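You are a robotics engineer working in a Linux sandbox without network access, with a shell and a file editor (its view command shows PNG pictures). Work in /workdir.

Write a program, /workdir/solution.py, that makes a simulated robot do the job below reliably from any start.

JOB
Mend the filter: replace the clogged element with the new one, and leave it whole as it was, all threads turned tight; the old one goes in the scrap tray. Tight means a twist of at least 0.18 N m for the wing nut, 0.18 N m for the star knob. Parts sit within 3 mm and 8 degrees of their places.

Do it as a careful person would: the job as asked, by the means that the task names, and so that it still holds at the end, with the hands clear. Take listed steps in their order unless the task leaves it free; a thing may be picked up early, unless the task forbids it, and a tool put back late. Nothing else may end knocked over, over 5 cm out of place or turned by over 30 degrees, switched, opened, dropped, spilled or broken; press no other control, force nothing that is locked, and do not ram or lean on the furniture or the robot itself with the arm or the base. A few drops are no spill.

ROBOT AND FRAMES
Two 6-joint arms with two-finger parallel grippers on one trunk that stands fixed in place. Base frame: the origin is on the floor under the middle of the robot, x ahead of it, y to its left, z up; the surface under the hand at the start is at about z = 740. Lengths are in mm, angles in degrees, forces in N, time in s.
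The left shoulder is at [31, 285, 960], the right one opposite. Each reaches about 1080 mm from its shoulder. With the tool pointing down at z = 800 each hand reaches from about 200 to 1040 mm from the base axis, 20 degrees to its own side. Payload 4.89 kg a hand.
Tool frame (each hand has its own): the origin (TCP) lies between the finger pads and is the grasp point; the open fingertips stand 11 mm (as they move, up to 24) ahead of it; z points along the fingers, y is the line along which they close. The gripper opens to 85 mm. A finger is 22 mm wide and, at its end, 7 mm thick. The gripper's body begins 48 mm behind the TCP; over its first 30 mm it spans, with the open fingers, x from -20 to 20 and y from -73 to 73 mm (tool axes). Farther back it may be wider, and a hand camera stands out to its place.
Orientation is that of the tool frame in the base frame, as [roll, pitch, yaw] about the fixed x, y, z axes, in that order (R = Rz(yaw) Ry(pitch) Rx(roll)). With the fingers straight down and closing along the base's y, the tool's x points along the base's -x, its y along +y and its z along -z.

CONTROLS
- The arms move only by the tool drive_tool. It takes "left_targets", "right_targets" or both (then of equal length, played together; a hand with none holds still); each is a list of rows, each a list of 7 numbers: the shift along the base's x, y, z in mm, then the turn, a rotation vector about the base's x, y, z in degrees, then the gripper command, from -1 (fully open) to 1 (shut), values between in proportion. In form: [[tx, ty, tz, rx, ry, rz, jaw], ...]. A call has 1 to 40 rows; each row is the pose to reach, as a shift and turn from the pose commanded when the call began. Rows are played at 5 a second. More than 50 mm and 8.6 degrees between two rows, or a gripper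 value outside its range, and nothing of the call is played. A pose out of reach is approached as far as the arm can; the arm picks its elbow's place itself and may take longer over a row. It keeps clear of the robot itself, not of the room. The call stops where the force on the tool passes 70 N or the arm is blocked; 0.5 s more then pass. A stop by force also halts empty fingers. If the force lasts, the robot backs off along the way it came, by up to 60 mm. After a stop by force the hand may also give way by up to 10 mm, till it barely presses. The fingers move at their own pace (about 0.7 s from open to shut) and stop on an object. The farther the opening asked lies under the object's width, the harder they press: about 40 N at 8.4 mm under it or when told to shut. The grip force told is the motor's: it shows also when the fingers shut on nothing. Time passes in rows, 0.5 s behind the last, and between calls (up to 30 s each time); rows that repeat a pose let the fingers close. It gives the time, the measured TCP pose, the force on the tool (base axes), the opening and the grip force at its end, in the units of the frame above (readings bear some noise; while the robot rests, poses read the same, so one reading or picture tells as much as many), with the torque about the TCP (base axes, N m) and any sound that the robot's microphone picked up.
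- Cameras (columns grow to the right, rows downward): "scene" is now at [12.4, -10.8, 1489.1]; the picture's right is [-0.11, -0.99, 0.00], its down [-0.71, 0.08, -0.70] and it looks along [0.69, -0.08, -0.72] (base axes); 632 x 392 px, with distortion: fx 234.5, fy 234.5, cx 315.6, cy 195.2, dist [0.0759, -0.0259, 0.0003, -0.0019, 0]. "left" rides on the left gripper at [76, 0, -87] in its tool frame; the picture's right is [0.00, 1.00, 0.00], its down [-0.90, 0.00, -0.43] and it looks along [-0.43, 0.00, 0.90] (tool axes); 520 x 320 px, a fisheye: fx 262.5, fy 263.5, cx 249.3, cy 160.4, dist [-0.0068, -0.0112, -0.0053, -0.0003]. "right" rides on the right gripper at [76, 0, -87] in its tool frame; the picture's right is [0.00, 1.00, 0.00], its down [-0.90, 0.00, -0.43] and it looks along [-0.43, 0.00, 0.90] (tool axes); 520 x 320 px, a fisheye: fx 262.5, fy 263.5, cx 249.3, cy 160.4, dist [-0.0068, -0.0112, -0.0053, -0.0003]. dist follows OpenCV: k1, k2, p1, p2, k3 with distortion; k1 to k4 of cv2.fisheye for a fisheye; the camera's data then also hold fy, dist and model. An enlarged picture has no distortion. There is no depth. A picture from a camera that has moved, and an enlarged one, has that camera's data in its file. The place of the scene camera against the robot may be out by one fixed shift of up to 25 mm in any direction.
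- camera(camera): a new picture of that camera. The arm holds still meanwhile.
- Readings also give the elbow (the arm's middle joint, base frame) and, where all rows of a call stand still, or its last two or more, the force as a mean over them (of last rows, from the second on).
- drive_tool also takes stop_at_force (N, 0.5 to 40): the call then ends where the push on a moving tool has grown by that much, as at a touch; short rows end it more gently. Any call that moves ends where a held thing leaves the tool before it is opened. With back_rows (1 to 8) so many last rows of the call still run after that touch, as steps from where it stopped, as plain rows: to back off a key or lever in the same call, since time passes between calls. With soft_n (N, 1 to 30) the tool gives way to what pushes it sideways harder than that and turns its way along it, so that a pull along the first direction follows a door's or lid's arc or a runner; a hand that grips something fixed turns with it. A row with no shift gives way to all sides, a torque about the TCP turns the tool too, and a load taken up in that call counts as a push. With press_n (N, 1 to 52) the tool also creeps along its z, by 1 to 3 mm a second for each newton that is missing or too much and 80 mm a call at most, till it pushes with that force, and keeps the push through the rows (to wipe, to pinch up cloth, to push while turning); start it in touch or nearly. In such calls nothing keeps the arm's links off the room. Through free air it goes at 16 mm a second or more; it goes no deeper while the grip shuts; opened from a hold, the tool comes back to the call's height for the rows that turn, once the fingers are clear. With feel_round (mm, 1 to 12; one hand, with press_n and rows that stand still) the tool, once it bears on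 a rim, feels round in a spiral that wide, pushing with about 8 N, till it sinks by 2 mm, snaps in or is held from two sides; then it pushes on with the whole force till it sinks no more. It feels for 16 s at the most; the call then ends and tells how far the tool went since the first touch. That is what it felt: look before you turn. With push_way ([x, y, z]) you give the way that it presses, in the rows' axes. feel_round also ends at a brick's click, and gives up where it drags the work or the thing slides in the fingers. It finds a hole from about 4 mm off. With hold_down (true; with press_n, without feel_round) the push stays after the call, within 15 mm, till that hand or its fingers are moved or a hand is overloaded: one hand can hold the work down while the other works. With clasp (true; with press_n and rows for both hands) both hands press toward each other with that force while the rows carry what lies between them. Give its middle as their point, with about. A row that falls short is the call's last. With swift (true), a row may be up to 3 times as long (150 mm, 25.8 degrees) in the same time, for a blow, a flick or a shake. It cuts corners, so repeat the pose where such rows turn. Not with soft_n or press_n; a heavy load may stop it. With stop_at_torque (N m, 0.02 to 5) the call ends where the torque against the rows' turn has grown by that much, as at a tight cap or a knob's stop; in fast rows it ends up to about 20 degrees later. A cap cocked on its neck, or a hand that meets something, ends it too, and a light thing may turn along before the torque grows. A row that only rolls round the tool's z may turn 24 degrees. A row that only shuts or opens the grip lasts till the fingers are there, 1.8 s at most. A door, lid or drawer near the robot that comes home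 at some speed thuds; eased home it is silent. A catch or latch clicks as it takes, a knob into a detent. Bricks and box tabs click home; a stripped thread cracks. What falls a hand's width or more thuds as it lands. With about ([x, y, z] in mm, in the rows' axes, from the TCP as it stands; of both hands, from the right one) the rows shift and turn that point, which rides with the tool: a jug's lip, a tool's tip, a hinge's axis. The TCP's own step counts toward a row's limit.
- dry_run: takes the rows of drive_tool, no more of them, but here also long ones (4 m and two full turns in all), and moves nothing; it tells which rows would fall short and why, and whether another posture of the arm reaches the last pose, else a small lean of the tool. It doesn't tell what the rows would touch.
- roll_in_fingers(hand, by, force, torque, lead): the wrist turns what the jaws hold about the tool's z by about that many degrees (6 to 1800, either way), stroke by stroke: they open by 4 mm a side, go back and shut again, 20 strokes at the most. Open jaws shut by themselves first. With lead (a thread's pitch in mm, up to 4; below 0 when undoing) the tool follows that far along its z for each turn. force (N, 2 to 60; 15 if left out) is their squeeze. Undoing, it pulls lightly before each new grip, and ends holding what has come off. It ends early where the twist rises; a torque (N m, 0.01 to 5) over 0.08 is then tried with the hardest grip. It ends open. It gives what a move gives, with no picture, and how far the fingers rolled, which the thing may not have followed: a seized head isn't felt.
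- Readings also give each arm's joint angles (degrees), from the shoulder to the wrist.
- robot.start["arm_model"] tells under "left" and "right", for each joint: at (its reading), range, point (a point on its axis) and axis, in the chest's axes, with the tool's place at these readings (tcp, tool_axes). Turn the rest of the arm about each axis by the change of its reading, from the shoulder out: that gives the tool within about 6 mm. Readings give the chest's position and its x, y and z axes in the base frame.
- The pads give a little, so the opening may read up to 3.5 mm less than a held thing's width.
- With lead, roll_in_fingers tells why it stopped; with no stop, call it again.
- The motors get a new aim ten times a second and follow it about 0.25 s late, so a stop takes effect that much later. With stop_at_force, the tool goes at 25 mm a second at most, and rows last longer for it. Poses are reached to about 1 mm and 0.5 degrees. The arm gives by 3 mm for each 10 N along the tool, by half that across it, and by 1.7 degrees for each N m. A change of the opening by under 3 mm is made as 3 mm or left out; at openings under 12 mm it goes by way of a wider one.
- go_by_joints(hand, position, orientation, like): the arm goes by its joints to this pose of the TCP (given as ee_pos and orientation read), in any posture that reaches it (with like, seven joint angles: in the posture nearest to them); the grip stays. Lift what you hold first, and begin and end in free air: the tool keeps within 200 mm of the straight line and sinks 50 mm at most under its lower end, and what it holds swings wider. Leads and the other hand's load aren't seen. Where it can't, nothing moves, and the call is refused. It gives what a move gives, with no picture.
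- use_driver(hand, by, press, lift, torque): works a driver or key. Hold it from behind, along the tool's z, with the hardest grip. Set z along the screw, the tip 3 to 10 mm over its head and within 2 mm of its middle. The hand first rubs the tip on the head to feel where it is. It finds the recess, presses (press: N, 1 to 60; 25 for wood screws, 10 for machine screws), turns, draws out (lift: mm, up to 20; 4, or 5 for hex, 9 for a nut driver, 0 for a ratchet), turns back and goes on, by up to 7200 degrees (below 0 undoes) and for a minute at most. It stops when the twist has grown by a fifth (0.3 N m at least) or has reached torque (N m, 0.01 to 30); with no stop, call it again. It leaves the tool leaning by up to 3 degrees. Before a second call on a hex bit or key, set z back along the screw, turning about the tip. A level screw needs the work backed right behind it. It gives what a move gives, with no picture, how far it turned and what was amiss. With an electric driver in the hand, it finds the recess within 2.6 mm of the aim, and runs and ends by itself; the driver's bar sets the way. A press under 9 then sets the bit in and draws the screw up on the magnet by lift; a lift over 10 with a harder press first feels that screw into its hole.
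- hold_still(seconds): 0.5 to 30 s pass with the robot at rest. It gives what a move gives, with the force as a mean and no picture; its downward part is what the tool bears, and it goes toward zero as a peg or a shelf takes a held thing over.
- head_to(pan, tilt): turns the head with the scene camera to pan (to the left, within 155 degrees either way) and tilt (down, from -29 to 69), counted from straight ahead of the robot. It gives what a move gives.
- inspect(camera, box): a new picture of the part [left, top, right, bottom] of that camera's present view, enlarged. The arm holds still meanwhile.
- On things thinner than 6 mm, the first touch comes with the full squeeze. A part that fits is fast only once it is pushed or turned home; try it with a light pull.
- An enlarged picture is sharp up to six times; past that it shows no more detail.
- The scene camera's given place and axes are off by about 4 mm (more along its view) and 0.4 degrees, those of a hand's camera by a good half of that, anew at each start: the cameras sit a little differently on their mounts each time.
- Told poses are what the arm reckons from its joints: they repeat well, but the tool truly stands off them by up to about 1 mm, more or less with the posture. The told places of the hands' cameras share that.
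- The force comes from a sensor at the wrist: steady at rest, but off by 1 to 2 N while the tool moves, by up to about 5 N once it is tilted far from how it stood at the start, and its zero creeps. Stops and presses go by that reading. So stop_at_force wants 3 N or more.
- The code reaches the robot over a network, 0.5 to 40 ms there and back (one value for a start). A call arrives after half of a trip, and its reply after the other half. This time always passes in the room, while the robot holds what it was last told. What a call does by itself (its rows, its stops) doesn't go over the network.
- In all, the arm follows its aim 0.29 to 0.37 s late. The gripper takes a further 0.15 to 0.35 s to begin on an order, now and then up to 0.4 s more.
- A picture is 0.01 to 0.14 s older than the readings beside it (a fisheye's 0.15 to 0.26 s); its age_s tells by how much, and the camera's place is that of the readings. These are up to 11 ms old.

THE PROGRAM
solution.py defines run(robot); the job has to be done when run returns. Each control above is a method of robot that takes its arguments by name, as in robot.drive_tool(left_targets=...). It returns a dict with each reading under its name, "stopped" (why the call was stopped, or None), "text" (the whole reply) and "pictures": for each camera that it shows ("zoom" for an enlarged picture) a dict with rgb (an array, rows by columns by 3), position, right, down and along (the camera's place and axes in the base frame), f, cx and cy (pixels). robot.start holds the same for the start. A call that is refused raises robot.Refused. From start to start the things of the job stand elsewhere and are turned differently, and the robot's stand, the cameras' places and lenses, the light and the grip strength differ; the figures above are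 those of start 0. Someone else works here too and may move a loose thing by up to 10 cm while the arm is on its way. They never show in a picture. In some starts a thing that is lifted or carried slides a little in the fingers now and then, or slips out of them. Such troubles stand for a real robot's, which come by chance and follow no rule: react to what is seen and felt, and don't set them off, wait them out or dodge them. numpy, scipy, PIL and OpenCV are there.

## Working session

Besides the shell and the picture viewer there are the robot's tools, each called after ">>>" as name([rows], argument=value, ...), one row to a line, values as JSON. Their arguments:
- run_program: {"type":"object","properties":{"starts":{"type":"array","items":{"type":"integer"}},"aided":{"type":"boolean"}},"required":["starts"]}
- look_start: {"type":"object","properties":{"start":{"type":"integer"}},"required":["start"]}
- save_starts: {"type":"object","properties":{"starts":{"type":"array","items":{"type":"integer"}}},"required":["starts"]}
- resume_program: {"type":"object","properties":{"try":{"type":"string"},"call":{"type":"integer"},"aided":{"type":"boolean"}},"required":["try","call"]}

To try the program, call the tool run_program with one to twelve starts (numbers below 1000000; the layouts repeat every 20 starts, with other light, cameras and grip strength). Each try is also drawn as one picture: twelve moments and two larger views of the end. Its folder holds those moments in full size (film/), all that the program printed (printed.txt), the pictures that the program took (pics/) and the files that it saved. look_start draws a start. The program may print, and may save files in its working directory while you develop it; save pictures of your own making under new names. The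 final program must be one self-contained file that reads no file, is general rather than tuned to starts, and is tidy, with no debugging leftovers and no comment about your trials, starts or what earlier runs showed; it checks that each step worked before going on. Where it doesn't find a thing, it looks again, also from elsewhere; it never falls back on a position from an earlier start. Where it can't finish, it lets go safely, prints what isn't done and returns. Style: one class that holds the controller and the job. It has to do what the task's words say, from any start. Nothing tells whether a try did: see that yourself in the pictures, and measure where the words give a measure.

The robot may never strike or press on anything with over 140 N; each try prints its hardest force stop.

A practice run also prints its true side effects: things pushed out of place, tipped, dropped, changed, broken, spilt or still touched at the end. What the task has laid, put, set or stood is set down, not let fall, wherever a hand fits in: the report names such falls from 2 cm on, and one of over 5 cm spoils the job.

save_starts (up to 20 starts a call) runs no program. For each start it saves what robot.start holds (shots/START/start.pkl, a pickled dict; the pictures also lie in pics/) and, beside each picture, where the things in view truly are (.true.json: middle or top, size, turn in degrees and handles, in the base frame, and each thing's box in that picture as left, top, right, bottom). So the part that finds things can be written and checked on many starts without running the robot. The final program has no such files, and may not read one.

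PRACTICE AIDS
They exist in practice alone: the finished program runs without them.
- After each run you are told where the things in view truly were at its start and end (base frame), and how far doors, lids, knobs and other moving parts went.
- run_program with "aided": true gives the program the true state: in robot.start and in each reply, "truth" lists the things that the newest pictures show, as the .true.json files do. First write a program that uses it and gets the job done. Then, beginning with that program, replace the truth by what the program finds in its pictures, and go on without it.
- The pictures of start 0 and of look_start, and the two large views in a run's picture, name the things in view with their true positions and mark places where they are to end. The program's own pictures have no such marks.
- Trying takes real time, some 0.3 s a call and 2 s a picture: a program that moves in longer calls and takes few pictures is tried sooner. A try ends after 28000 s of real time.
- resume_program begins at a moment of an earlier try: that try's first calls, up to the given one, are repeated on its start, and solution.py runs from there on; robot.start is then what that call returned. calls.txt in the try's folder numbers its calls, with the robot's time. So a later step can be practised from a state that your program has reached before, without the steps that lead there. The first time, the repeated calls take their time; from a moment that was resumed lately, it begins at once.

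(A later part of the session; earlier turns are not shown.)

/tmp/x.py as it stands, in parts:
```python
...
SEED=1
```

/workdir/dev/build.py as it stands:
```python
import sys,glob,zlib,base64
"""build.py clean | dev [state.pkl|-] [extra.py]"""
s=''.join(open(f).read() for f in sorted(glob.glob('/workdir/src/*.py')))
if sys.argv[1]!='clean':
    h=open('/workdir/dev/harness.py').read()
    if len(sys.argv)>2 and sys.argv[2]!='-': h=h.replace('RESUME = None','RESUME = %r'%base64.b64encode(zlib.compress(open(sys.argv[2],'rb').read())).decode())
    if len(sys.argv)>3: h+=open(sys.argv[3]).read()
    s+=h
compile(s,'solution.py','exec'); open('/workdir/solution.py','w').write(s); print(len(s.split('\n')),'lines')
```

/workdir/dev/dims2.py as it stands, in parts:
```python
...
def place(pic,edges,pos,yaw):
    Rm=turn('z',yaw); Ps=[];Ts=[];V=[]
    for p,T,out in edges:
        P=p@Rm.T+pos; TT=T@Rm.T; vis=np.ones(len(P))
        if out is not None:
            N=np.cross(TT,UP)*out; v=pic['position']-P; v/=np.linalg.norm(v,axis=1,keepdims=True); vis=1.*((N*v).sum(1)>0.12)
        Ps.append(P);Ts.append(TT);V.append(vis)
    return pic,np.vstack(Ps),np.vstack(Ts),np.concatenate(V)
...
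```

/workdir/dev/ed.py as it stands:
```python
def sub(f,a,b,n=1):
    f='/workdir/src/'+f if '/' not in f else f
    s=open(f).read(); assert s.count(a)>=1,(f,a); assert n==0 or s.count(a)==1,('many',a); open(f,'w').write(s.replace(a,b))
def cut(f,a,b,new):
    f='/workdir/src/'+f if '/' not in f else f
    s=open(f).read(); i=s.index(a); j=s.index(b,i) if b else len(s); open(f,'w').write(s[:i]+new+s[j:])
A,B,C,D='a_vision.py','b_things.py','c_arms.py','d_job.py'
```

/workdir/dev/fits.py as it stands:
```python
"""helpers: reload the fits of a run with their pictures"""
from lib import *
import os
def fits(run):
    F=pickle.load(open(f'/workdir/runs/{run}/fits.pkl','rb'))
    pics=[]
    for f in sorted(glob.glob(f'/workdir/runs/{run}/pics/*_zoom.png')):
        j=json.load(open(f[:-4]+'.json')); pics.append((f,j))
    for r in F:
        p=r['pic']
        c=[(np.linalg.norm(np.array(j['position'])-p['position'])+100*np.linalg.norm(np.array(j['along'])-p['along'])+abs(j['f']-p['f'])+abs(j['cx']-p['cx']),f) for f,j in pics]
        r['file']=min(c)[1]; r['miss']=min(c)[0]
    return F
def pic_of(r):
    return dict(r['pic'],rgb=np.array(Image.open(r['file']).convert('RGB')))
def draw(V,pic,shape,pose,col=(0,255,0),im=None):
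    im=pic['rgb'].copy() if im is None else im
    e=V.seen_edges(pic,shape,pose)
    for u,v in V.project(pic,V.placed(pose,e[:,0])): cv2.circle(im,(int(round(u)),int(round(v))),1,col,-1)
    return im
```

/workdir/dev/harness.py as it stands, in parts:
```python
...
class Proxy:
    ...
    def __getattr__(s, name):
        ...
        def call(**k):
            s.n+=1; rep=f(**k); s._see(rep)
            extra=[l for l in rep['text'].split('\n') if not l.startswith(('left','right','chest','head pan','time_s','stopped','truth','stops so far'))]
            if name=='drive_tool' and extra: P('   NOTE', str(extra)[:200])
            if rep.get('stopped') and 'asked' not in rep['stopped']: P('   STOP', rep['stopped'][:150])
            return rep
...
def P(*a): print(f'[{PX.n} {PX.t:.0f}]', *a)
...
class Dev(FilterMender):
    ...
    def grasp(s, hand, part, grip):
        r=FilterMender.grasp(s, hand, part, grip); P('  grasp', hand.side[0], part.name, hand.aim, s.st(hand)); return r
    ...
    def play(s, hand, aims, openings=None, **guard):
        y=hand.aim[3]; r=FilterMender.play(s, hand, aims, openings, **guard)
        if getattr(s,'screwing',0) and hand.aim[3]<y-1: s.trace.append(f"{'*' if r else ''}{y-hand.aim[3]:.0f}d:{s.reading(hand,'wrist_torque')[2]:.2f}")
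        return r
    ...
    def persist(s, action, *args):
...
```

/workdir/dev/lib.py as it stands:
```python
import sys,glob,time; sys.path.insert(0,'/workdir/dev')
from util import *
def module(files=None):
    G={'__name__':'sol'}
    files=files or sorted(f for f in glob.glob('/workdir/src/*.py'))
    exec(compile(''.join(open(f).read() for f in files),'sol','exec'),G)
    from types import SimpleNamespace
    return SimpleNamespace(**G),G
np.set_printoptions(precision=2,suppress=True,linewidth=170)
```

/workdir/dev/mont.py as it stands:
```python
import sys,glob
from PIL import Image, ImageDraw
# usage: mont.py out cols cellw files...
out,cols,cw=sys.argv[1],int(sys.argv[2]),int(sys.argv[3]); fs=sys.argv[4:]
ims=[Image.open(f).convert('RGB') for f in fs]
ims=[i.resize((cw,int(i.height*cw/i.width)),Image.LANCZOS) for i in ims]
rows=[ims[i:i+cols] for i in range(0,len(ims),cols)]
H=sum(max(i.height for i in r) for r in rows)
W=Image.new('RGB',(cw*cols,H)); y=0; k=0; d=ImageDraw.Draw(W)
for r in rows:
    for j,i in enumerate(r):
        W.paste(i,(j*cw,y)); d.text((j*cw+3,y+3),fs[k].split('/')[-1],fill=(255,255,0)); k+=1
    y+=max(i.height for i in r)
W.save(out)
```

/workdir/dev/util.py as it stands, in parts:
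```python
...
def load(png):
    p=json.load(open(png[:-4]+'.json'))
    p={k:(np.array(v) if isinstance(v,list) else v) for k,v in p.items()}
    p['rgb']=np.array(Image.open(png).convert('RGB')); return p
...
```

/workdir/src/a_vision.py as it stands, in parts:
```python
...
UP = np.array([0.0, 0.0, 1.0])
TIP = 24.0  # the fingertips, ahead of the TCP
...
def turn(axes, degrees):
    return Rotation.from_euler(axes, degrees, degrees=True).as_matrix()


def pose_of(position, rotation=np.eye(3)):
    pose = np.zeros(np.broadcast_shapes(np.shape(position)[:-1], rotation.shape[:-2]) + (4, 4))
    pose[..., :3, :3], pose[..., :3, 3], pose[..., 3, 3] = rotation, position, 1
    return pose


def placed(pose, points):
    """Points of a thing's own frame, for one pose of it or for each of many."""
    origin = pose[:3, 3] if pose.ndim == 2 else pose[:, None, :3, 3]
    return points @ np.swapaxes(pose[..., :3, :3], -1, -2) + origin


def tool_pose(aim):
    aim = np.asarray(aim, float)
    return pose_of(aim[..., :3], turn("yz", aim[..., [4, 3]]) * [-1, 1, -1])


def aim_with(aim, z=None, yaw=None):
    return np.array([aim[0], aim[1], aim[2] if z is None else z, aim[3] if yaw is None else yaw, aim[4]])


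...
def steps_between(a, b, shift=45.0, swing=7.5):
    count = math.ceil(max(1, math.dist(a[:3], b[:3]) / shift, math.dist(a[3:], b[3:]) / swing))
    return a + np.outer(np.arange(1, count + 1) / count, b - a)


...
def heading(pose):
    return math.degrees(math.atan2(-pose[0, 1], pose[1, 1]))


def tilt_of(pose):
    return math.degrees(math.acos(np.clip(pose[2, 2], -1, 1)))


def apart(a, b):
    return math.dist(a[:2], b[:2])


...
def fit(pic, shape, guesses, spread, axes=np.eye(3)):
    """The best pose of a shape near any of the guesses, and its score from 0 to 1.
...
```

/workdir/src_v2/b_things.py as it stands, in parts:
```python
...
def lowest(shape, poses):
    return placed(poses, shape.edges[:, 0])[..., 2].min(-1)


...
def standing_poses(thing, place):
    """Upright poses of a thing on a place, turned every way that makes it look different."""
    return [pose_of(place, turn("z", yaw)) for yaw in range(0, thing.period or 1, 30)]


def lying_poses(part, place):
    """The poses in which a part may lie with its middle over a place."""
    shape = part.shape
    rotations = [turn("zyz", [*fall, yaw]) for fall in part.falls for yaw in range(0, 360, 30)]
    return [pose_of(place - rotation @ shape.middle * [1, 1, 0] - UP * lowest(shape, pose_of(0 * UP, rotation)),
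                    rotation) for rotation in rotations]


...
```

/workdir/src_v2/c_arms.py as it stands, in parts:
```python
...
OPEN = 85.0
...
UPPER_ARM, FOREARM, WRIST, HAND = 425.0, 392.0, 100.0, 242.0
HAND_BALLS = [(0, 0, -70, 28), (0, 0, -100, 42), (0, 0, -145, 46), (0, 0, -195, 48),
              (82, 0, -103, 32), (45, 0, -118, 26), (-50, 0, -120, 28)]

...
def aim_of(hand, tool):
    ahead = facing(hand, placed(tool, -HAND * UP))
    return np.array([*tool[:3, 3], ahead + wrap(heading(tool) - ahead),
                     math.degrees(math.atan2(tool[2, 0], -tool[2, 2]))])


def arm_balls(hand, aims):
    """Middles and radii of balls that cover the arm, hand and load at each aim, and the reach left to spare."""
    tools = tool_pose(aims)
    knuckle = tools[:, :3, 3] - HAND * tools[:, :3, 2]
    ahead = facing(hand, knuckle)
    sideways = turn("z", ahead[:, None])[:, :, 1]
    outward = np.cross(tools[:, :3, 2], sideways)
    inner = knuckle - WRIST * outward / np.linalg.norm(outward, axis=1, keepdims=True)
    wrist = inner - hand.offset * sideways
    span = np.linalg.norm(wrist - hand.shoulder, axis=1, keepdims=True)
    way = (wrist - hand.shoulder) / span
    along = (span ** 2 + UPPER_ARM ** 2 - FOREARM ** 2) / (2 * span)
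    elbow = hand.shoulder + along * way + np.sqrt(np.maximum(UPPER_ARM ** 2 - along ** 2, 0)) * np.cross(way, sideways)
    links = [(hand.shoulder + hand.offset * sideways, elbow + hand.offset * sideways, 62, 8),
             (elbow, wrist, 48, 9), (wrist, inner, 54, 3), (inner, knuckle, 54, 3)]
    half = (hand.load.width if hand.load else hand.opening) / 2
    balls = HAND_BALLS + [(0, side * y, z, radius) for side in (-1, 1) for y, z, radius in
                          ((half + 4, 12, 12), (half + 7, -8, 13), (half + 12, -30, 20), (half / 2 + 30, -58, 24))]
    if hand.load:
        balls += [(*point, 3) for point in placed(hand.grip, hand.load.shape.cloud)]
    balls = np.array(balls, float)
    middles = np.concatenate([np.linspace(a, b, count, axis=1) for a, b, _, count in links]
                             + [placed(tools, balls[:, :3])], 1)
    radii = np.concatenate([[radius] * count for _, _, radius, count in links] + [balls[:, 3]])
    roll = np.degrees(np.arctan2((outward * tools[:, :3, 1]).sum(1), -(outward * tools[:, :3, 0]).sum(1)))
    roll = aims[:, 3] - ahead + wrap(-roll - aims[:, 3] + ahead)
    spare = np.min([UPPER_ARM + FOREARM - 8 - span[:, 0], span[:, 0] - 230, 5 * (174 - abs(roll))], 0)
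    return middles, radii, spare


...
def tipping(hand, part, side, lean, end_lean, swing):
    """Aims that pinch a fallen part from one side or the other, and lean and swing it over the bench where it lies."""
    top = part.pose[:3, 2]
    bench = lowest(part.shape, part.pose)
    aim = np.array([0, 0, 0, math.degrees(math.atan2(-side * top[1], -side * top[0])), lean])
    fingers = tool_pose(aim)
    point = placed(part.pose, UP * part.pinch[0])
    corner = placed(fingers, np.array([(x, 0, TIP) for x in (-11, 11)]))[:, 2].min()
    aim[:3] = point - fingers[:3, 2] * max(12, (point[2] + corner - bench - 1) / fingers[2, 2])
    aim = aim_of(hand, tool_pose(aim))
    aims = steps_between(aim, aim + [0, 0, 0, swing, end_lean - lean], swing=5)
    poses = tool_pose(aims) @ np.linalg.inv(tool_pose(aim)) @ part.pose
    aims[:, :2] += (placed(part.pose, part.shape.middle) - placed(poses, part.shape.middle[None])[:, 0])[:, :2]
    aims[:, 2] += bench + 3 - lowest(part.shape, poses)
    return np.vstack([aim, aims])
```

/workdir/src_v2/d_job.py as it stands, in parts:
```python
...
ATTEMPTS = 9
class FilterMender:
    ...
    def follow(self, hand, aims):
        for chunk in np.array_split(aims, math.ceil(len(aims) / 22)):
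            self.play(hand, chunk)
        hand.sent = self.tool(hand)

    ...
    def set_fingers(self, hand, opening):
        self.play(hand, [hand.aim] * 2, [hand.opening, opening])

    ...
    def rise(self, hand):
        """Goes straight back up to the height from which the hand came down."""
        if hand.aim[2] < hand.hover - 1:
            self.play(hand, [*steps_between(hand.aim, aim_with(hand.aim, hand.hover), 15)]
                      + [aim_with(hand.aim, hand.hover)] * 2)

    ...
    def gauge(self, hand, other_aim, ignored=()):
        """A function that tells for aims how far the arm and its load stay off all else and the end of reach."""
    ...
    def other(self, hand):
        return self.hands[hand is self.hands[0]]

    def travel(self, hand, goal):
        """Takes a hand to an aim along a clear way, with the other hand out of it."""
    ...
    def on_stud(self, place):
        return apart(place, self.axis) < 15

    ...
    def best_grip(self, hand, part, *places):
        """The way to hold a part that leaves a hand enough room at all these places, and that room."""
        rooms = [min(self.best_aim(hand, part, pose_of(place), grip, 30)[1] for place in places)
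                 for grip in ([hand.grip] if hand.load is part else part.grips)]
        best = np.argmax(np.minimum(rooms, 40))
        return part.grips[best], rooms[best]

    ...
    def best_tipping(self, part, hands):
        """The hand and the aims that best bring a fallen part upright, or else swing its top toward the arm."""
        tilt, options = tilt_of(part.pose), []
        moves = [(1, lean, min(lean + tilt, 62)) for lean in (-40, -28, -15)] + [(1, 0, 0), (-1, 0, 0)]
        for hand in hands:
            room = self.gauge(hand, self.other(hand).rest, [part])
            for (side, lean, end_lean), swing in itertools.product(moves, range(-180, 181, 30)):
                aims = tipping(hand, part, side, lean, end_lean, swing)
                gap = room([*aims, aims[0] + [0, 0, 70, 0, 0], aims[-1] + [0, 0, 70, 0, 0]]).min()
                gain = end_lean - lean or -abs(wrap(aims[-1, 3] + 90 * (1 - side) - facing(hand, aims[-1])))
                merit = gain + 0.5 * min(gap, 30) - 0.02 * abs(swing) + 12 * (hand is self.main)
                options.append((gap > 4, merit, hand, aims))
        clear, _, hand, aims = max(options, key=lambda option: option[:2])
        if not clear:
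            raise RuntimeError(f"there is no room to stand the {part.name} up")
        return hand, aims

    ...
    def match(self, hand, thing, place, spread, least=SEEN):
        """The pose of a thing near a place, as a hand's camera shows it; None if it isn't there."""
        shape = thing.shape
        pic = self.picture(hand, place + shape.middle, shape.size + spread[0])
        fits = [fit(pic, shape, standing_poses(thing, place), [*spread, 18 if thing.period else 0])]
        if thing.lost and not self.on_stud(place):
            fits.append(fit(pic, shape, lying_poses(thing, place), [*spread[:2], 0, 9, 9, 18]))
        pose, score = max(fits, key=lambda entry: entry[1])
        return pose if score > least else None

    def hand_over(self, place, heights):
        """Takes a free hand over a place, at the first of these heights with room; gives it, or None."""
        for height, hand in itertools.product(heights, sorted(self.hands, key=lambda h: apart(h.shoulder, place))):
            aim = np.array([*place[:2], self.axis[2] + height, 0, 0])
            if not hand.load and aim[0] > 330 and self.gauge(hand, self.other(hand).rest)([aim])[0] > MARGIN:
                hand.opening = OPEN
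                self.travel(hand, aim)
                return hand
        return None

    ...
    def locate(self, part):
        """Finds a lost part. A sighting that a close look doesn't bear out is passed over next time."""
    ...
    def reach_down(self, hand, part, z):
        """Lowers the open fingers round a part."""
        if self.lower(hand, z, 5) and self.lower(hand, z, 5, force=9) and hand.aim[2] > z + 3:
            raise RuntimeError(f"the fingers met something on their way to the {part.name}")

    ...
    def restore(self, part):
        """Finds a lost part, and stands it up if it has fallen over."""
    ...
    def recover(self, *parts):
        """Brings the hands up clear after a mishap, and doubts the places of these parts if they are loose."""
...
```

```bash
cd /workdir/dev && python3 - <<'EOF'
from ed import *
cut(D,'''        fits = [fit(pic, shape, standing_poses(thing, place), [*spread''','''    def hand_over''','''        shifts = [*spread[:2], max(spread[2], 5)]
        fits = [fit(pic, shape, standing_poses(thing, place), [*shifts, *spread[3:], 18 if thing.period else 0])]
        if thing.lost and not self.on_stud(place):
            fits.append(fit(pic, shape, lying_poses(thing, place), [*shifts, 9, 9, 18]))
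        pose, score = max(fits, key=lambda entry: entry[1])
        if not spread[2]:  # the height is known better than the picture tells it
            sight = placed(pose, shape.middle) - pic["position"]
            pose[:3, 3] += sight * (place[2] - min(lowest(shape, pose), pose[2, 3])) / sight[2]
        return pose if score > least else None

''')
sub(D,'''        for height, hand in itertools.product(heights, sorted(self.hands, key=lambda h: apart(h.shoulder, place))):
''','''        hands = sorted(self.hands, key=lambda hand: (hand is not self.main, apart(hand.shoulder, place)))
        for height, hand in itertools.product(heights, hands):
''')
sub(C,'''    links = [(hand.shoulder + hand.offset * sideways, elbow + hand.offset * sideways, 62, 8),
             (elbow, wrist, 48, 9), (wrist, inner, 54, 3), (inner, knuckle, 54, 3)]
''','''    links = [(hand.shoulder + hand.offset * sideways, elbow + hand.offset * sideways, 62, 8), (elbow, wrist, 48, 9),
             (wrist + 0.25 * (wrist - inner), inner, 58, 5), (inner + 0.3 * (inner - knuckle), knuckle, 56, 4)]
''')
sub(C,'''(0, 0, -195, 48),
''','''(0, 0, -195, 48), (0, 0, -265, 54),
''')
cut(C,'''    fingers = tool_pose(aim)
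    point''',None,'''    fingers = tool_pose(aim)[:3, :3]
    point = placed(part.pose, UP * part.pinch[0])
    corner = np.array([11 * np.sign(lean), 0, TIP])  # the pads' lowest point
    inward = 12 * UP - corner
    aim[:3] = point - fingers @ (corner + inward * min(1, (point[2] - bench - 1) / (fingers @ inward)[2]))
    aim = aim_of(hand, tool_pose(aim))
    aims = steps_between(aim, aim + [0, 0, 0, swing, end_lean - lean], swing=5)
    poses = tool_pose(aims) @ np.linalg.inv(tool_pose(aim)) @ part.pose
    tips = placed(tool_pose(aims), np.array([(-11, 0, TIP), (11, 0, TIP)]))[..., 2].min(1)
    aims[:, :2] += (placed(part.pose, part.shape.middle) - placed(poses, part.shape.middle[None])[:, 0])[:, :2]
    aims[:, 2] += bench + 3 - np.minimum(lowest(part.shape, poses), tips)
    return np.vstack([aim, aims])
''')
sub(D,'''        moves = [(1, lean, min(lean + tilt, 62)) for lean in (-40, -28, -15)] + [(1, 0, 0), (-1, 0, 0)]
''','''        leans = [0] if part is self.nut else [-40, -28, -15, 0]  # leaning pads miss the low tip of a wing
        moves = [(1, lean, min(lean + tilt, 62)) for lean in leans] + [(1, 0, 0), (-1, 0, 0)]
''')
EOF
cat > /tmp/t.py <<'EOF'
import sys; sys.path.insert(0,'/workdir/dev')
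from fits import *
V,G=module()
print((V.tool_pose([0,0,0,0,-40])[:3,:3]@np.array([[-11,0,24],[11,0,24]]).T).T)
N={'HOOD':['filter hood'],'KNOB':['star knob'],'NUT':['wing nut'],'PLATE':['retaining plate'],'ELEMENT':['new element','clogged element'],'TRAY':['scrap tray']}
for run in sys.argv[1:]:
    for r in fits(run):
        sp=list(r['spread'])
        if r['miss']>12 or sp[2]!=0: continue
        p=pic_of(r); sh=G[r['shape']]; sp[2]=5
        pose,sc=V.fit(p,sh,r['guesses'],sp); z0=min(V.lowest(sh,r['guesses'][0]),r['guesses'][0][2,3])
        s=V.placed(pose,sh.middle)-p['position']; dz=z0-min(V.lowest(sh,pose),pose[2,3]); pose[:3,3]+=s*dz/s[2]
        d=V.placed(pose,sh.middle)-V.placed(r['pose'],sh.middle)
        if r['score']>.3 and (abs(d).max()>0.5 or abs(sc-r['score'])>.05): print(run,r['call'],r['shape'],len(r['guesses']),f"{r['score']:.2f} -> {sc:.2f} dz {dz:.1f}",d,round(np.linalg.norm(s)))
EOF
for r in 019_start1 019_start2 019_start3 019_start9 019_start12 024_start1; do python3 /tmp/t.py $r > /tmp/o_$r.txt 2>&1 & done; wait; cat /tmp/o_0*.txt; nproc
```

```text
[[ 23.85   0.   -11.31]
 [  7.     0.   -25.46]]
019_start1 5 TRAY 6 0.66 -> 0.70 dz 4.9 [0.74 0.66 0.  ] 562
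[[ 23.85   0.   -11.31]
 [  7.     0.   -25.46]]
019_start12 8 TRAY 6 0.58 -> 0.62 dz -9.7 [-1.21  1.69  0.  ] 751
019_start12 11 KNOB 2 0.49 -> 0.64 dz -4.1 [ 0.35 -0.13  0.  ] 189
[[ 23.85   0.   -11.31]
 [  7.     0.   -25.46]]
019_start2 6 TRAY 6 0.65 -> 0.66 dz -12.1 [-2.32  1.84  0.  ] 596
019_start2 146 TRAY 6 0.41 -> 0.39 dz -4.8 [23.45 -1.92  0.  ] 792
[[ 23.85   0.   -11.31]
 [  7.     0.   -25.46]]
019_start3 5 TRAY 6 0.62 -> 0.63 dz 5.5 [-0.13  1.25  0.  ] 844
019_start3 8 KNOB 2 0.44 -> 0.70 dz -5.8 [0.43 0.3  0.  ] 189
019_start3 146 TRAY 6 0.64 -> 0.67 dz -3.3 [0.12 0.59 0.  ] 604
019_start3 163 TRAY 6 0.69 -> 0.73 dz 2.8 [-0.71  0.77  0.  ] 238
[[ 23.85   0.   -11.31]
 [  7.     0.   -25.46]]
019_start9 70 KNOB 2 0.65 -> 0.65 dz -1.4 [ 0.33 -0.88  0.  ] 190
019_start9 169 ELEMENT 1 0.61 -> 0.68 dz -2.1 [-0.32 -0.01  0.  ] 213
019_start9 171 TRAY 6 0.69 -> 0.69 dz 5.9 [-1.89  0.4   0.  ] 242
[[ 23.85   0.   -11.31]
 [  7.     0.   -25.46]]
024_start1 224 PLATE 24 0.41 -> 0.50 dz 7.1 [-0.05 -1.01  0.79] 221
024_start1 228 PLATE 1 0.57 -> 0.73 dz 3.9 [-0.05 -0.05  0.  ] 205
024_start1 228 PLATE 24 0.41 -> 0.47 dz 11.4 [-1.13  1.45  0.03] 211
024_start1 232 PLATE 24 0.35 -> 0.48 dz 7.2 [-0.01  1.33 -0.08] 203
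024_start1 243 KNOB 36 0.72 -> 0.73 dz 1.2 [-1.58 -0.29  0.3 ] 174
024_start1 247 KNOB 36 0.42 -> 0.63 dz 6.0 [0.3  0.35 0.03] 208
024_start1 260 KNOB 36 0.34 -> 0.37 dz -2.1 [ 0.07 -0.47  2.42] 199
024_start1 263 KNOB 2 0.54 -> 0.68 dz 4.1 [-0.3 -0.1  0. ] 207
024_start1 263 KNOB 36 0.35 -> 0.40 dz -9.1 [ 0.6   0.33 -1.03] 195
024_start1 270 KNOB 2 0.66 -> 0.71 dz 1.1 [-0.11  0.1   0.  ] 130
024_start1 294 NUT 36 0.64 -> 0.70 dz 0.7 [-0.02 -0.02  0.05] 203
024_start1 381 KNOB 36 0.38 -> 0.58 dz 5.7 [ 0.08 -0.45  0.04] 208
024_start1 383 KNOB 36 0.38 -> 0.59 dz 6.0 [-0.17  0.46  0.05] 209
024_start1 384 KNOB 36 0.63 -> 0.35 dz 3.4 [-1.27 10.88  1.13] 339
024_start1 386 KNOB 36 0.43 -> 0.24 dz -5.0 [-0.63 -2.75  0.8 ] 194
024_start1 389 KNOB 36 0.51 -> 0.36 dz -7.5 [ 0.5  14.87 -0.28] 883
024_start1 391 KNOB 36 0.42 -> 0.26 dz -3.5 [-0.09 -1.17  0.89] 198
024_start1 394 KNOB 36 0.56 -> 0.35 dz 4.2 [-1.33 -5.21  2.15] 887
024_start1 396 KNOB 36 0.43 -> 0.26 dz -2.1 [-0.32  3.75  1.56] 198
024_start1 408 PLATE 24 0.44 -> 0.52 dz 7.9 [-0.97  2.3  -3.43] 222
024_start1 412 PLATE 1 0.55 -> 0.72 dz 4.1 [-0.04 -0.07  0.  ] 204
024_start1 412 PLATE 24 0.39 -> 0.47 dz 11.4 [-1.17  1.4  -0.11] 211
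024_start1 415 PLATE 24 0.37 -> 0.48 dz 7.0 [-1.08 -0.93 -0.15] 203
024_start1 432 NUT 36 0.37 -> 0.39 dz 5.3 [-0.77  0.05  1.79] 207
024_start1 434 NUT 36 0.32 -> 0.33 dz 10.7 [-0.6  -1.13  2.64] 201
024_start1 446 KNOB 36 0.34 -> 0.59 dz 6.1 [-0.27  0.44  0.04] 210
024_start1 448 KNOB 36 0.40 -> 0.57 dz 6.1 [-0.6   0.16  0.04] 210
024_start1 450 KNOB 36 0.49 -> 0.30 dz -8.6 [0.02 2.09 0.9 ] 872
024_start1 452 KNOB 36 0.44 -> 0.26 dz -13.7 [ -0.97 -17.23   0.32] 186
024_start1 455 KNOB 2 0.31 -> 0.27 dz 4.0 [0.38 5.68 0.  ] 897
024_start1 455 KNOB 36 0.51 -> 0.29 dz -7.9 [-0.49 -4.74  1.12] 868
024_start1 457 KNOB 36 0.43 -> 0.27 dz -7.9 [-0.88 -6.61  1.11] 192
024_start1 460 KNOB 2 0.32 -> 0.27 dz -2.2 [-0.1  -4.08  0.  ] 879
024_start1 460 KNOB 36 0.52 -> 0.29 dz -6.3 [-0.36 -1.58  0.55] 873
024_start1 462 KNOB 36 0.44 -> 0.28 dz -4.9 [-0.75 -4.43  0.98] 194
2
```

```bash
cd /workdir/dev && python3 - <<'EOF'
from ed import *
sub(C,'corner = np.array([11 * np.sign(lean), 0, TIP])','corner = np.array([-11 * np.sign(lean), 0, TIP])')
EOF
cat > x_topple.py <<'EOF'
PLAN=[('nut',88,0),('knob',70,1),('plate',102,0),('nut',100,1),('plate',102,1)]
def topple(m, part, deg, rng):
    h=m.main; h.opening=op=min(OPEN, part.pinch[1]+24)
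    m.restore(part)
    room=m.gauge(h,m.other(h).rest,[part]); P0=part.pose
    for k in range(100):
        y=heading(P0)+90+180*rng.integers(2) if part is m.nut else heading(P0)+60*rng.integers(6) if part is m.knob else rng.uniform(0,360)
        part.pose=P0@pose_of(0*UP,turn('zyz',[heading(P0)-y,0.3,y-heading(P0)]))
        a=tipping(h,part,1,-40,deg-40,rng.uniform(-180,180))
        if room([*a,a[0]+[0,0,70,0,0],a[-1]+[0,0,70,0,0]]).min()>4: break
    else: part.pose=P0; raise RuntimeError('no way to topple')
    go(m,h,part,a,op); part.pose=P0
def go(m,h,part,a,op):
    h.opening=op
    m.travel(h,aim_with(a[0],a[0,2]+70)); m.reach_down(h,part,a[0,2]); m.set_fingers(h,0); m.follow(h,a)
    h.hover=h.aim[2]+70; m.set_fingers(h,op); m.rise(h); m.play(h,[h.aim]*5); part.lost=True
def invert(m, part, rng):
    h=m.main; h.opening=op=min(OPEN, part.pinch[1]+24)
    m.locate(part); room=m.gauge(h,m.other(h).rest,[part])
    for k in range(200):
        l=0 if part is m.nut else rng.choice([-40,-28,0])
        a=tipping(h,part,-1,l,min(62,l+179-tilt_of(part.pose)),rng.uniform(-180,180))
        if room([*a,a[0]+[0,0,70,0,0],a[-1]+[0,0,70,0,0]]).min()>4: break
    else: raise RuntimeError('no way to invert')
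    go(m,h,part,a,op)
def EXTRA(m):
    rng=np.random.default_rng(SEED); m.count=20
    for name,deg,inv in PLAN:
        part=getattr(m,name)
        try:
            topple(m,part,deg,rng)
            if inv: invert(m,part,rng)
        except RuntimeError as e: P('TOPPLE trouble',e); m.recover(part)
        def again(part):
            m.restore(part); m.grasp(m.main,part,m.best_grip(m.main,part,part.pose[:3,3])[0]); m.set_fingers(m.main,part.opening); m.rise(m.main)
        global ATTEMPTS; ATTEMPTS=4
        P('RESULT',name,deg,m.persist(again,part))
EOF
sed -i "s/'truth','stops so far'))\]/'truth','stops so far','hardest press'))]/" harness.py; grep -c "hardest press" harness.py
cd /workdir; (cat dev/x_topple.py; echo SEED=1) > /tmp/x.py; python3 dev/build.py dev runs/019_start1/state_160.pkl /tmp/x.py
```

```text
1
1351 lines
```

>>> resume_program(try="019_start1", call=160, aided=true)

```text
start 1: the program ran to its end; ended at 1212 s after 288 calls; force stops 0; side effects: none; picture: runs/027_start1/film.png
truly, at the start (base frame, mm): new element middle [634.0, -236.0, 772.0], turned -144.0 degrees; filter hood middle [620.0, -80.0, 843.0], turned -90.0 degrees; star knob middle [620.0, -80.0, 919.0], turned -90.0 degrees; scrap top [700.0, 280.0, 744.0], turned -90.0 degrees
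truly, at the end (base frame, mm): new element middle [634.0, -236.0, 772.0], turned -144.0 degrees; retaining plate middle [720.0, 95.0, 750.0], turned -90.0 degrees; filter hood middle [373.0, -12.0, 803.0], turned -89.0 degrees; wing nut middle [467.0, -178.0, 750.0], turned -155.0 degrees; star knob middle [512.0, 56.0, 753.0], turned -151.0 degrees; clogged element middle [699.0, 278.0, 776.0], turned 165.0 degrees; scrap top [700.0, 280.0, 744.0], turned -90.0 degrees; scrap tray middle [700.0, 280.0, 755.0], turned -90.0 degrees; leaflet middle [907.0, -286.0, 873.0], turned -84.0 degrees
  ] -0 t0 err [1.17 0.82 0.5 ] tilt 0
[403 1107]   match r retaining plate [0.66, 0.48] [721.13  93.98 740.  ] -0 t0 err [1.13 0.98 0.5 ] tilt 0
[405 1114]   match r retaining plate [0.65, 0.48] [721.36  94.05 740.  ] -0 t0 err [1.36 1.05 0.5 ] tilt 0
[408 1122]   match r retaining plate [0.75] [721.36  93.93 740.  ] -0 t0 err [1.36 0.93 0.5 ] tilt 0
[409 1124]   grasp r retaining plate [721.36  94.05 775.     0.     0.  ] z 775.1 yaw 0 F [-0.7  0.2  0.8] Tz 0.03 w 22.1 g 36.3
[411 1128] RESULT plate 102 True
[414 1128]   match l wing nut [0.71] [ 462.62 -173.62  740.  ] 26 t0 err [-4.38  4.38  0.  ] tilt 0 dyaw 1
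[416 1134]   match r wing nut [0.7] [ 468.63 -177.19  740.  ] 25 t0 err [1.63 0.81 0.  ] tilt 0 dyaw 0
[416 1134] TOPPLE trouble no way to topple
[416 1134] STEP again wing nut
[418 1134]   match r wing nut [0.7, 0.36] [ 468.7  -177.17  740.  ] 25 t0 err [1.7  0.83 0.  ] tilt 0 dyaw 0
[420 1144]   match r wing nut [0.71, 0.33] [ 468.32 -177.12  740.  ] 25 t0 err [1.32 0.88 0.  ] tilt 0 dyaw 0
[422 1153]   match r wing nut [0.67, 0.28] [ 468.36 -177.49  740.  ] 25 t0 err [1.36 0.51 0.  ] tilt 0 dyaw 0
[425 1165]   match r wing nut [0.67] [ 467.89 -177.45  740.  ] 25 t0 err [0.89 0.55 0.  ] tilt 0 dyaw 0
[426 1169]   grasp r wing nut [ 468.36 -177.49  765.7    25.47    0.  ] z 766.0 yaw 25 F [-0.7  0.1  0.4] Tz 0.0 w 16.0 g 36.1
[428 1172] RESULT nut 100 True
[430 1172]   match r retaining plate [0.21] NONE [ 565.57 -127.09  740.  ] 
[431 1172]   match r retaining plate [0.17] NONE [ 469.57 -175.09  740.  ] 
[432 1172]   match r retaining plate [0.04] NONE [ 429.57 -439.09  740.  ] 
[434 1172]   match l retaining plate [0.7] [713.74  96.24 740.  ] -0 t0 err [-6.26  2.24  0.5 ] tilt 0
[436 1182]   match r retaining plate [0.68] [721.32  95.35 740.  ] -0 t0 err [1.32 1.35 0.5 ] tilt 0
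[436 1182] TOPPLE trouble no way to topple
[436 1182] STEP again retaining plate
[438 1182]   match r retaining plate [0.7, 0.49] [721.24  95.28 740.  ] -0 t0 err [1.24 1.28 0.5 ] tilt 0
[440 1190]   match r retaining plate [0.66, 0.48] [721.43  95.4  740.  ] -0 t0 err [1.43 1.4  0.5 ] tilt 0
[442 1196]   match r retaining plate [0.68, 0.48] [721.34  95.34 740.  ] -0 t0 err [1.34 1.34 0.5 ] tilt 0
[445 1206]   match r retaining plate [0.76] [720.72  95.14 740.  ] -0 t0 err [0.72 1.14 0.5 ] tilt 0
[446 1209]   grasp r retaining plate [721.34  95.34 775.     0.     0.  ] z 775.2 yaw 0 F [-0.4  0.3  0.7] Tz 0.0 w 22.1 g 35.9
[448 1212] RESULT plate 102 True
[448 1212] END
```

```bash
cd /workdir && cut -c1-170 runs/027_start1/printed.txt | sed -n 1,125p
```

```text
[163 398]   match r wing nut [0.27] NONE [1077.57  316.91  740.  ] 
[164 398]   match r wing nut [0.26] NONE [1073.57  236.91  740.  ] 
[166 398]   match l wing nut [0.71] [ 486.09 -227.16  740.  ] -21 t0 err [-4.91  4.84  0.  ] tilt 0 dyaw 0
[169 409]   match r wing nut [0.68] [ 492.18 -231.48  740.  ] 159 t0 err [1.18 0.52 0.  ] tilt 0 dyaw -0
[177 432] STEP again wing nut
[179 432]   match r wing nut [0.31, 0.6] [ 486.55 -228.53  753.35] 71 t125 err [1.94 0.43 0.58] tilt 124 dyaw 2
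[182 443]   match r wing nut [0.23, 0.7] [ 486.78 -227.92  752.37] 70 t122 err [1.87 1.04 0.02] tilt 124 dyaw 1
[182 443]   tipping right tilt 122 [ 475.71 -223.77  765.    -20.53    0.  ] [ 487.95 -235.99  766.26  -50.53   62.  ]
[184 451]   match r wing nut [0.24, 0.68] [ 486.46 -227.78  753.16] 73 t124 err [1.7  1.2  0.61] tilt 124 dyaw 4
[184 451]   tipping right tilt 124 [ 475.6  -223.61  765.    -21.01    0.  ] [ 487.38 -235.52  765.8   -51.01   62.  ]
[187 464]   pinch z 764.7 yaw -21 F [-0.1  0.3  0.8] Tz 0.02 w 38.9 g 35.8
[193 472]   match r wing nut [0.32, 0.64] [ 479.13 -223.42  753.04] 37 t125 err [2.24 1.16 0.32] tilt 124 dyaw 0
[195 483]   match r wing nut [0.24, 0.6] [ 478.04 -223.31  753.49] 50 t120 err [1.02 1.69 1.41] tilt 124 dyaw 13
[195 483]   tipping right tilt 120 [ 471.01 -213.51  765.    -54.32    0.  ] [ 480.62 -226.89  765.81  -54.32   62.  ]
[197 493]   match r wing nut [0.25, 0.68] [ 478.9  -223.15  752.91] 34 t123 err [1.78 1.51 0.48] tilt 124 dyaw -3
[197 493]   tipping right tilt 123 [ 471.74 -213.83  765.    -52.46    0.  ] [ 482.25 -227.51  766.    -52.46   62.  ]
[200 505]   pinch z 765.3 yaw -52 F [-0.3  0.1  0.8] Tz 0.02 w 38.9 g 35.5
[206 514]   match r wing nut [0.33, 0.66] [ 474.2  -215.34  753.03] 32 t125 err [1.91 0.66 0.31] tilt 124 dyaw 0
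[208 524]   match r wing nut [0.23, 0.65] [ 473.62 -215.37  752.38] 32 t122 err [1.12 0.77 0.02] tilt 124 dyaw -0
[208 524]   tipping right tilt 122 [ 467.32 -205.37  765.    -57.79    0.  ] [ 476.73 -220.32  766.26  -57.79   62.  ]
[210 534]   match r wing nut [0.26, 0.68] [ 473.63 -215.22  752.82] 26 t122 err [1.14 0.99 0.54] tilt 124 dyaw -6
[210 534]   tipping right tilt 122 [ 467.34 -205.13  765.    -58.06    0.  ] [ 476.45 -219.74  766.09  -58.06   62.  ]
[213 546]   pinch z 764.7 yaw -58 F [0.1 0.1 0.3] Tz 0.03 w 38.9 g 35.7
[219 555]   match r wing nut [0.32, 0.65] [ 469.73 -206.93  752.99] 27 t125 err [2.11 0.44 0.29] tilt 124 dyaw -0
[221 565]   match r wing nut [0.22, 0.64] [ 468.85 -206.88  753.45] 31 t124 err [1.31 0.58 0.82] tilt 124 dyaw 4
[221 565]   tipping right tilt 124 [ 463.89 -196.44  765.    115.44   -0.  ] [ 462.01 -199.16  768.    175.44    0.  ]
[223 577]   match r wing nut [0.36, 0.65] [ 469.53 -206.94  752.9 ] 27 t125 err [1.84 0.41 0.21] tilt 124 dyaw -0
[223 577]   tipping right tilt 125 [ 464.36 -196.65  765.    116.69   -0.  ] [ 462.55 -199.4   768.    176.69    0.  ]
[226 592]   pinch z 764.9 yaw 117 F [-0.1  0.   0.5] Tz 0.03 w 38.9 g 35.8
trouble: the wing nut does not stand up
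[232 600]   match r wing nut [0.39, 0.67] [ 474.66 -201.11  753.01] 84 t125 err [1.52 0.78 0.27] tilt 124 dyaw 0
[235 612]   match r wing nut [0.24, 0.64] [ 474.75 -200.84  752.35] 83 t122 err [1.32 1.02 0.05] tilt 124 dyaw -1
[235 612]   tipping right tilt 122 [ 462.95 -199.64  765.     -5.8     0.  ] [ 472.17 -212.99  766.29  -65.8    62.  ]
[237 619]   match r wing nut [0.24, 0.64] [ 474.65 -200.79  752.34] 84 t122 err [1.21 1.11 0.05] tilt 124 dyaw 0
[237 619]   tipping right tilt 122 [ 462.83 -199.53  765.     -6.09    0.  ] [ 471.99 -212.92  766.3   -66.09   62.  ]
[240 632]   pinch z 765.4 yaw -6 F [-0.6  0.1  1.3] Tz 0.0 w 38.9 g 35.5
[246 642]   match r wing nut [0.33, 0.68] [ 466.69 -197.95  752.96] 23 t125 err [1.61 0.68 0.28] tilt 124 dyaw 1
[248 653]   match r wing nut [0.23, 0.66] [ 466.19 -197.91  753.45] 26 t125 err [1.23 0.77 0.77] tilt 124 dyaw 4
[248 653]   tipping right tilt 125 [ 462.04 -187.16  765.    111.12   -0.  ] [ 459.98 -189.72  768.    171.12    0.  ]
[250 664]   match r wing nut [0.37, 0.66] [ 466.5  -198.25  752.87] 22 t125 err [1.37 0.36 0.19] tilt 124 dyaw 0
[250 664]   tipping right tilt 125 [ 462.11 -187.6   765.    112.36   -0.  ] [ 460.1  -190.2   768.    172.36    0.  ]
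[253 679]   pinch z 765.4 yaw 112 F [-0.2 -0.3  0.8] Tz 0.01 w 38.9 g 35.4
[259 687]   match r wing nut [0.39, 0.68] [ 473.31 -191.31  753.22] 81 t125 err [1.27 1.12 0.45] tilt 124 dyaw 1
[262 702]   match r wing nut [0.24, 0.65] [ 473.68 -191.14  752.45] 81 t123 err [1.4  1.27 0.04] tilt 124 dyaw 1
[262 702]   tipping right tilt 123 [ 462.08 -189.16  765.     -9.69    0.  ] [ 470.36 -203.12  766.2   -69.69   62.  ]
[264 712]   match r wing nut [0.22, 0.66] [ 473.24 -191.    753.14] 84 t124 err [1.04 1.48 0.6 ] tilt 124 dyaw 4
[264 712]   tipping right tilt 124 [ 461.77 -188.93  765.    -10.23    0.  ] [ 469.71 -202.5   765.81  -70.23   62.  ]
[267 727]   pinch z 765.9 yaw -10 F [-0.1 -0.4  1. ] Tz 0.01 w 38.9 g 35.9
[273 737]   match r wing nut [0.34, 0.67] [ 465.81 -186.94  752.98] 21 t125 err [2.03 0.79 0.29] tilt 124 dyaw 1
[275 748]   match r wing nut [0.24, 0.65] [ 464.6  -186.32  753.44] 24 t125 err [0.91 1.46 0.76] tilt 124 dyaw 4
[275 748]   tipping right tilt 125 [ 460.84 -175.43  765.    109.05   -0.  ] [ 458.68 -177.91  768.    169.05    0.  ]
[277 760]   match r wing nut [0.38, 0.67] [ 465.13 -187.02  753.27] 22 t125 err [1.38 0.69 0.53] tilt 124 dyaw 2
[277 760]   tipping right tilt 125 [ 461.28 -176.22  765.    109.64   -0.  ] [ 459.15 -178.72  768.    169.64    0.  ]
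[280 773]   pinch z 764.9 yaw 110 F [0.  0.1 0.7] Tz 0.02 w 38.9 g 35.6
trouble: the wing nut does not stand up
[286 781]   match r wing nut [0.42, 0.69] [ 471.09 -181.25  753.03] 78 t125 err [2.08 0.51 0.3 ] tilt 124 dyaw 0
[289 794]   match r wing nut [0.24, 0.65] [ 471.14 -181.09  752.48] 77 t123 err [1.9  0.67 0.09] tilt 124 dyaw -1
[289 794]   tipping right tilt 123 [ 459.61 -178.62  765.    -12.05    0.  ] [ 467.29 -192.86  766.21  -72.05   62.  ]
[291 803]   match r wing nut [0.23, 0.65] [ 471.08 -181.04  752.39] 79 t122 err [1.83 0.77 0.05] tilt 124 dyaw 1
[291 803]   tipping right tilt 122 [ 459.52 -178.5   765.    -12.39    0.  ] [ 467.14 -192.82  766.25  -72.39   62.  ]
[294 816]   pinch z 765.4 yaw -12 F [0.1 0.1 0.8] Tz 0.03 w 38.9 g 35.8
[300 825]   match r wing nut [0.29, 0.62] [ 463.62 -180.74  747.95] 102 t90 err [ 1.79  1.09 -0.01] tilt 90 dyaw -89
[302 835]   match r wing nut [0.22, 0.7] [ 462.74 -180.55  748.9 ] 83 t95 err [1.2  1.29 0.03] tilt 90 dyaw 72
[302 835]   tipping right tilt 95 [ 460.58 -166.77  765.     98.92   -0.  ] [ 457.48 -169.28  768.    158.92    0.  ]
[304 846]   match r wing nut [0.26, 0.57] [ 463.19 -180.82  747.95] 103 t89 err [1.34 1.01 0.04] tilt 90 dyaw -88
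[304 846]   tipping right tilt 89 [ 460.6  -167.06  765.    100.67   -0.  ] [ 457.56 -169.67  768.    160.67    0.  ]
[307 858]   pinch z 765.1 yaw 101 F [0.  0.1 1. ] Tz 0.06 w 38.9 g 35.9
[313 866]   match r wing nut [0.27, 0.57] [ 472.02 -175.25  747.95] 160 t90 err [1.82 0.65 0.04] tilt 90 dyaw -87
[316 879]   match r wing nut [0.19, 0.63] [ 471.52 -175.24  747.99] 156 t90 err [ 1.34  0.73 -0.05] tilt 90 dyaw 89
[316 879]   tipping right tilt 90 [ 458.67 -169.68  765.    156.63   -0.  ] [ 458.37 -171.73  768.    186.63    0.  ]
[319 892]   match r wing nut [0.25, 0.57] [ 471.97 -175.49  747.95] 158 t90 err [1.79 0.47 0.01] tilt 90 dyaw -89
[319 892]   tipping right tilt 90 [ 459.11 -169.94  765.    156.62   -0.  ] [ 458.81 -171.99  768.    186.62    0.  ]
[322 905]   pinch z 764.8 yaw 157 F [ 0.1 -0.1  0.6] Tz 0.03 w 38.9 g 35.1
[328 912]   match r wing nut [0.31, 0.6] [ 473.88 -170.41  747.97] -176 t90 err [ 1.91  0.73 -0.05] tilt 90 dyaw 89
[331 924]   match r wing nut [0.21, 0.66] [ 473.29 -170.16  747.96] -175 t90 err [ 1.33  0.99 -0.05] tilt 90 dyaw 90
[331 924]   tipping right tilt 90 [ 459.34 -171.35  765.      4.85   -0.  ] [ 470.86 -181.82  767.1   -55.15   62.  ]
[333 932]   match r wing nut [0.21, 0.66] [ 473.62 -170.18  747.96] -175 t90 err [ 1.65  0.95 -0.05] tilt 90 dyaw 90
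[333 932]   tipping right tilt 90 [ 459.67 -171.4   765.      5.     -0.  ] [ 471.21 -181.84  767.1   -55.     62.  ]
[336 946]   pinch z 765.3 yaw 5 F [-0.1  0.   0.3] Tz 0.03 w 38.9 g 35.5
trouble: the wing nut does not stand up
[342 955]   match r wing nut [0.73, 0.37] [ 468.61 -177.17  740.  ] 25 t0 err [1.61 0.83 0.  ] tilt 0 dyaw 0
[344 965]   match r wing nut [0.71, 0.31] [ 467.96 -177.28  740.  ] 25 t0 err [0.96 0.72 0.  ] tilt 0 dyaw 0
[346 973]   match r wing nut [0.68, 0.33] [ 467.99 -177.26  740.  ] 25 t0 err [0.99 0.74 0.  ] tilt 0 dyaw 0
[349 983]   match r wing nut [0.65] [ 467.71 -177.63  740.  ] 25 t0 err [0.71 0.37 0.  ] tilt 0 dyaw 0
[350 985]   grasp r wing nut [ 467.99 -177.26  765.7    25.46    0.  ] z 765.8 yaw 25 F [-0.1  0.   0.7] Tz 0.01 w 16.0 g 36.2
[352 989] RESULT nut 88 True
[355 989]   match l star knob [0.66] [462.7   50.84 740.  ] -0 t0 err [-3.3   2.84  0.  ] tilt 0 dyaw -0
[357 993]   match r star knob [0.67] [467.48  49.1  740.  ] -0 t0 err [1.48 1.1  0.  ] tilt 0 dyaw -0
[363 1012]    STOP stopped in row 2 (right hand): the arm was blocked (hand on something outside); the commanded pose is now the measured one
[363 1012] TOPPLE trouble stopped in row 2 (right hand): the arm was blocked (hand on something outside); the commanded pose is now the measured one
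[364 1014] STEP again star knob
[366 1014]   match r star knob [0.21, 0.61] [500.64  59.49 748.06] -13 t64 err [ 1.99  0.16 -0.16] tilt 63 dyaw -16
[369 1027]   match r star knob [0.17, 0.48] [499.67  59.92 749.3 ] -21 t64 err [1.04 0.65 1.09] tilt 63 dyaw -24
[369 1027]   tipping right tilt 64 [518.4   50.4  769.8  153.06 -15.  ] [505.14  62.19 770.94 123.06  48.54]
[372 1038]   match r star knob [0.27, 0.65] [501.01  59.49 748.02] -13 t63 err [ 2.29  0.15 -0.08] tilt 63 dyaw -16
[372 1038]   tipping right tilt 63 [519.58  49.85 768.69 152.56 -15.  ] [506.49  61.67 771.03 122.56  48.02]
[375 1051]   pinch z 769.0 yaw 153 F [-0.7  0.3  0.2] Tz 0.04 w 35.9 g 35.6
[381 1059]   match r star knob [0.7, 0.3] [512.15  55.28 740.  ] 31 t0 err [1.15 0.28 0.  ] tilt 0 dyaw -1
[383 1069]   match r star knob [0.69, 0.33] [512.36  55.94 740.  ] 32 t0 err [1.36 0.94 0.  ] tilt 0 dyaw -0
[385 1076]   match r star knob [0.68, 0.31] [512.49  55.94 740.  ] -28 t0 err [1.49 0.94 0.  ] tilt 0 dyaw -0
[388 1087]   match r star knob [0.7] [512.12  56.05 740.  ] 32 t0 err [1.12 1.05 0.  ] tilt 0 dyaw -0
[389 1089]   grasp r star knob [512.49  55.94 771.   -28.22   0.  ] z 771.1 yaw -28 F [-0.1  0.3  0.6] Tz 0.03 w 33.2 g 35.5
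[391 1093] RESULT knob 70 True
[393 1093]   match r retaining plate [0.19] NONE [573.57 -27.09 740.  ] 
[394 1093]   match r retaining plate [0.2] NONE [ 465.57 -179.09  740.  ] 
[395 1093]   match r retaining plate [0.04] NONE [509.57 332.91 740.  ] 
[397 1093]   match l retaining plate [0.69] [713.8   94.88 740.  ] -0 t0 err [-6.2   1.88  0.5 ] tilt 0
[399 1100]   match r retaining plate [0.69] [721.3   93.88 740.  ] -0 t0 err [1.3  0.88 0.5 ] tilt 0
[399 1100] TOPPLE trouble no way to topple
[399 1100] STEP again retaining plate
[401 1100]   match r retaining plate [0.68, 0.49] [721.17  93.82 740.  ] -0 t0 err [1.17 0.82 0.5 ] tilt 0
[403 1107]   match r retaining plate [0.66, 0.48] [721.13  93.98 740.  ] -0 t0 err [1.13 0.98 0.5 ] tilt 0
[405 1114]   match r retaining plate [0.65, 0.48] [721.36  94.05 740.  ] -0 t0 err [1.36 1.05 0.5 ] tilt 0
[408 1122]   match r retaining plate [0.75] [721.36  93.93 740.  ] -0 t0 err [1.36 0.93 0.5 ] tilt 0
[409 1124]   grasp r retaining plate [721.36  94.05 775.     0.     0.  ] z 775.1 yaw 0 F [-0.7  0.2  0.8] Tz 0.03 w 22.1 g 36.3
[411 1128] RESULT plate 102 True
[414 1128]   match l wing nut [0.71] [ 462.62 -173.62  740.  ] 26 t0 err [-4.38  4.38  0.  ] tilt 0 dyaw 1
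[416 1134]   match r wing nut [0.7] [ 468.63 -177.19  740.  ] 25 t0 err [1.63 0.81 0.  ] tilt 0 dyaw 0
[416 1134] TOPPLE trouble no way to topple
[416 1134] STEP again wing nut
[418 1134]   match r wing nut [0.7, 0.36] [ 468.7  -177.17  740.  ] 25 t0 err [1.7  0.83 0.  ] tilt 0 dyaw 0
[420 1144]   match r wing nut [0.71, 0.33] [ 468.32 -177.12  740.  ] 25 t0 err [1.32 0.88 0.  ] tilt 0 dyaw 0
[422 1153]   match r wing nut [0.67, 0.28] [ 468.36 -177.49  740.  ] 25 t0 err [1.36 0.51 0.  ] tilt 0 dyaw 0
[425 1165]   match r wing nut [0.67] [ 467.89 -177.45  740.  ] 25 t0 err [0.89 0.55 0.  ] tilt 0 dyaw 0
[426 1169]   grasp r wing nut [ 468.36 -177.49  765.7    25.47    0.  ] z 766.0 yaw 25 F [-0.7  0.1  0.4] Tz 0.0 w 16.0 g 36.1
```

```bash
cd /workdir && python3 - <<'EOF'
import pickle,numpy as np
F=pickle.load(open('runs/027_start1/fits.pkl','rb'))
for n in ('filter hood','star knob'):
  last=None; prev=None
  for f in F:
    t=f['truth'].get(n)
    if t and (t['centre'],t['tilt'])!=last: last=(t['centre'],t['tilt']); print(n,'prev seen',prev,'call',f['call'],t['at'],last)
    if t: prev=t['at']
EOF
sed -n 355,366p runs/027_start1/calls.txt; python3 dev/mont.py /tmp/m.png 2 760 runs/027_start1/film/0[6-9]*.png
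```

```text
filter hood prev seen None call 163 163 ([390.0, -80.0, 803.0], 0)
filter hood prev seen 355 call 357 357 ([387.0, -6.0, 803.0], 0)
filter hood prev seen 357 call 366 366 ([373.0, -12.0, 803.0], 0)
star knob prev seen None call 163 163 ([466.0, 48.0, 753.0], 0)
star knob prev seen 357 call 366 366 ([509.0, 54.0, 754.0], 63)
star knob prev seen 372 call 381 381 ([511.0, 55.0, 753.0], 0)
star knob prev seen 388 call 393 393 ([512.0, 56.0, 753.0], 0)
355 989.3 s inspect
356 993.2 s drive_tool
357 993.3 s inspect
358 997.5 s drive_tool
359 1001.0 s drive_tool
360 1004.5 s drive_tool
361 1006.3 s drive_tool
362 1010.2 s drive_tool
363 1012.4 s drive_tool
364 1014.0 s drive_tool
365 1014.1 s camera
366 1014.2 s inspect
```

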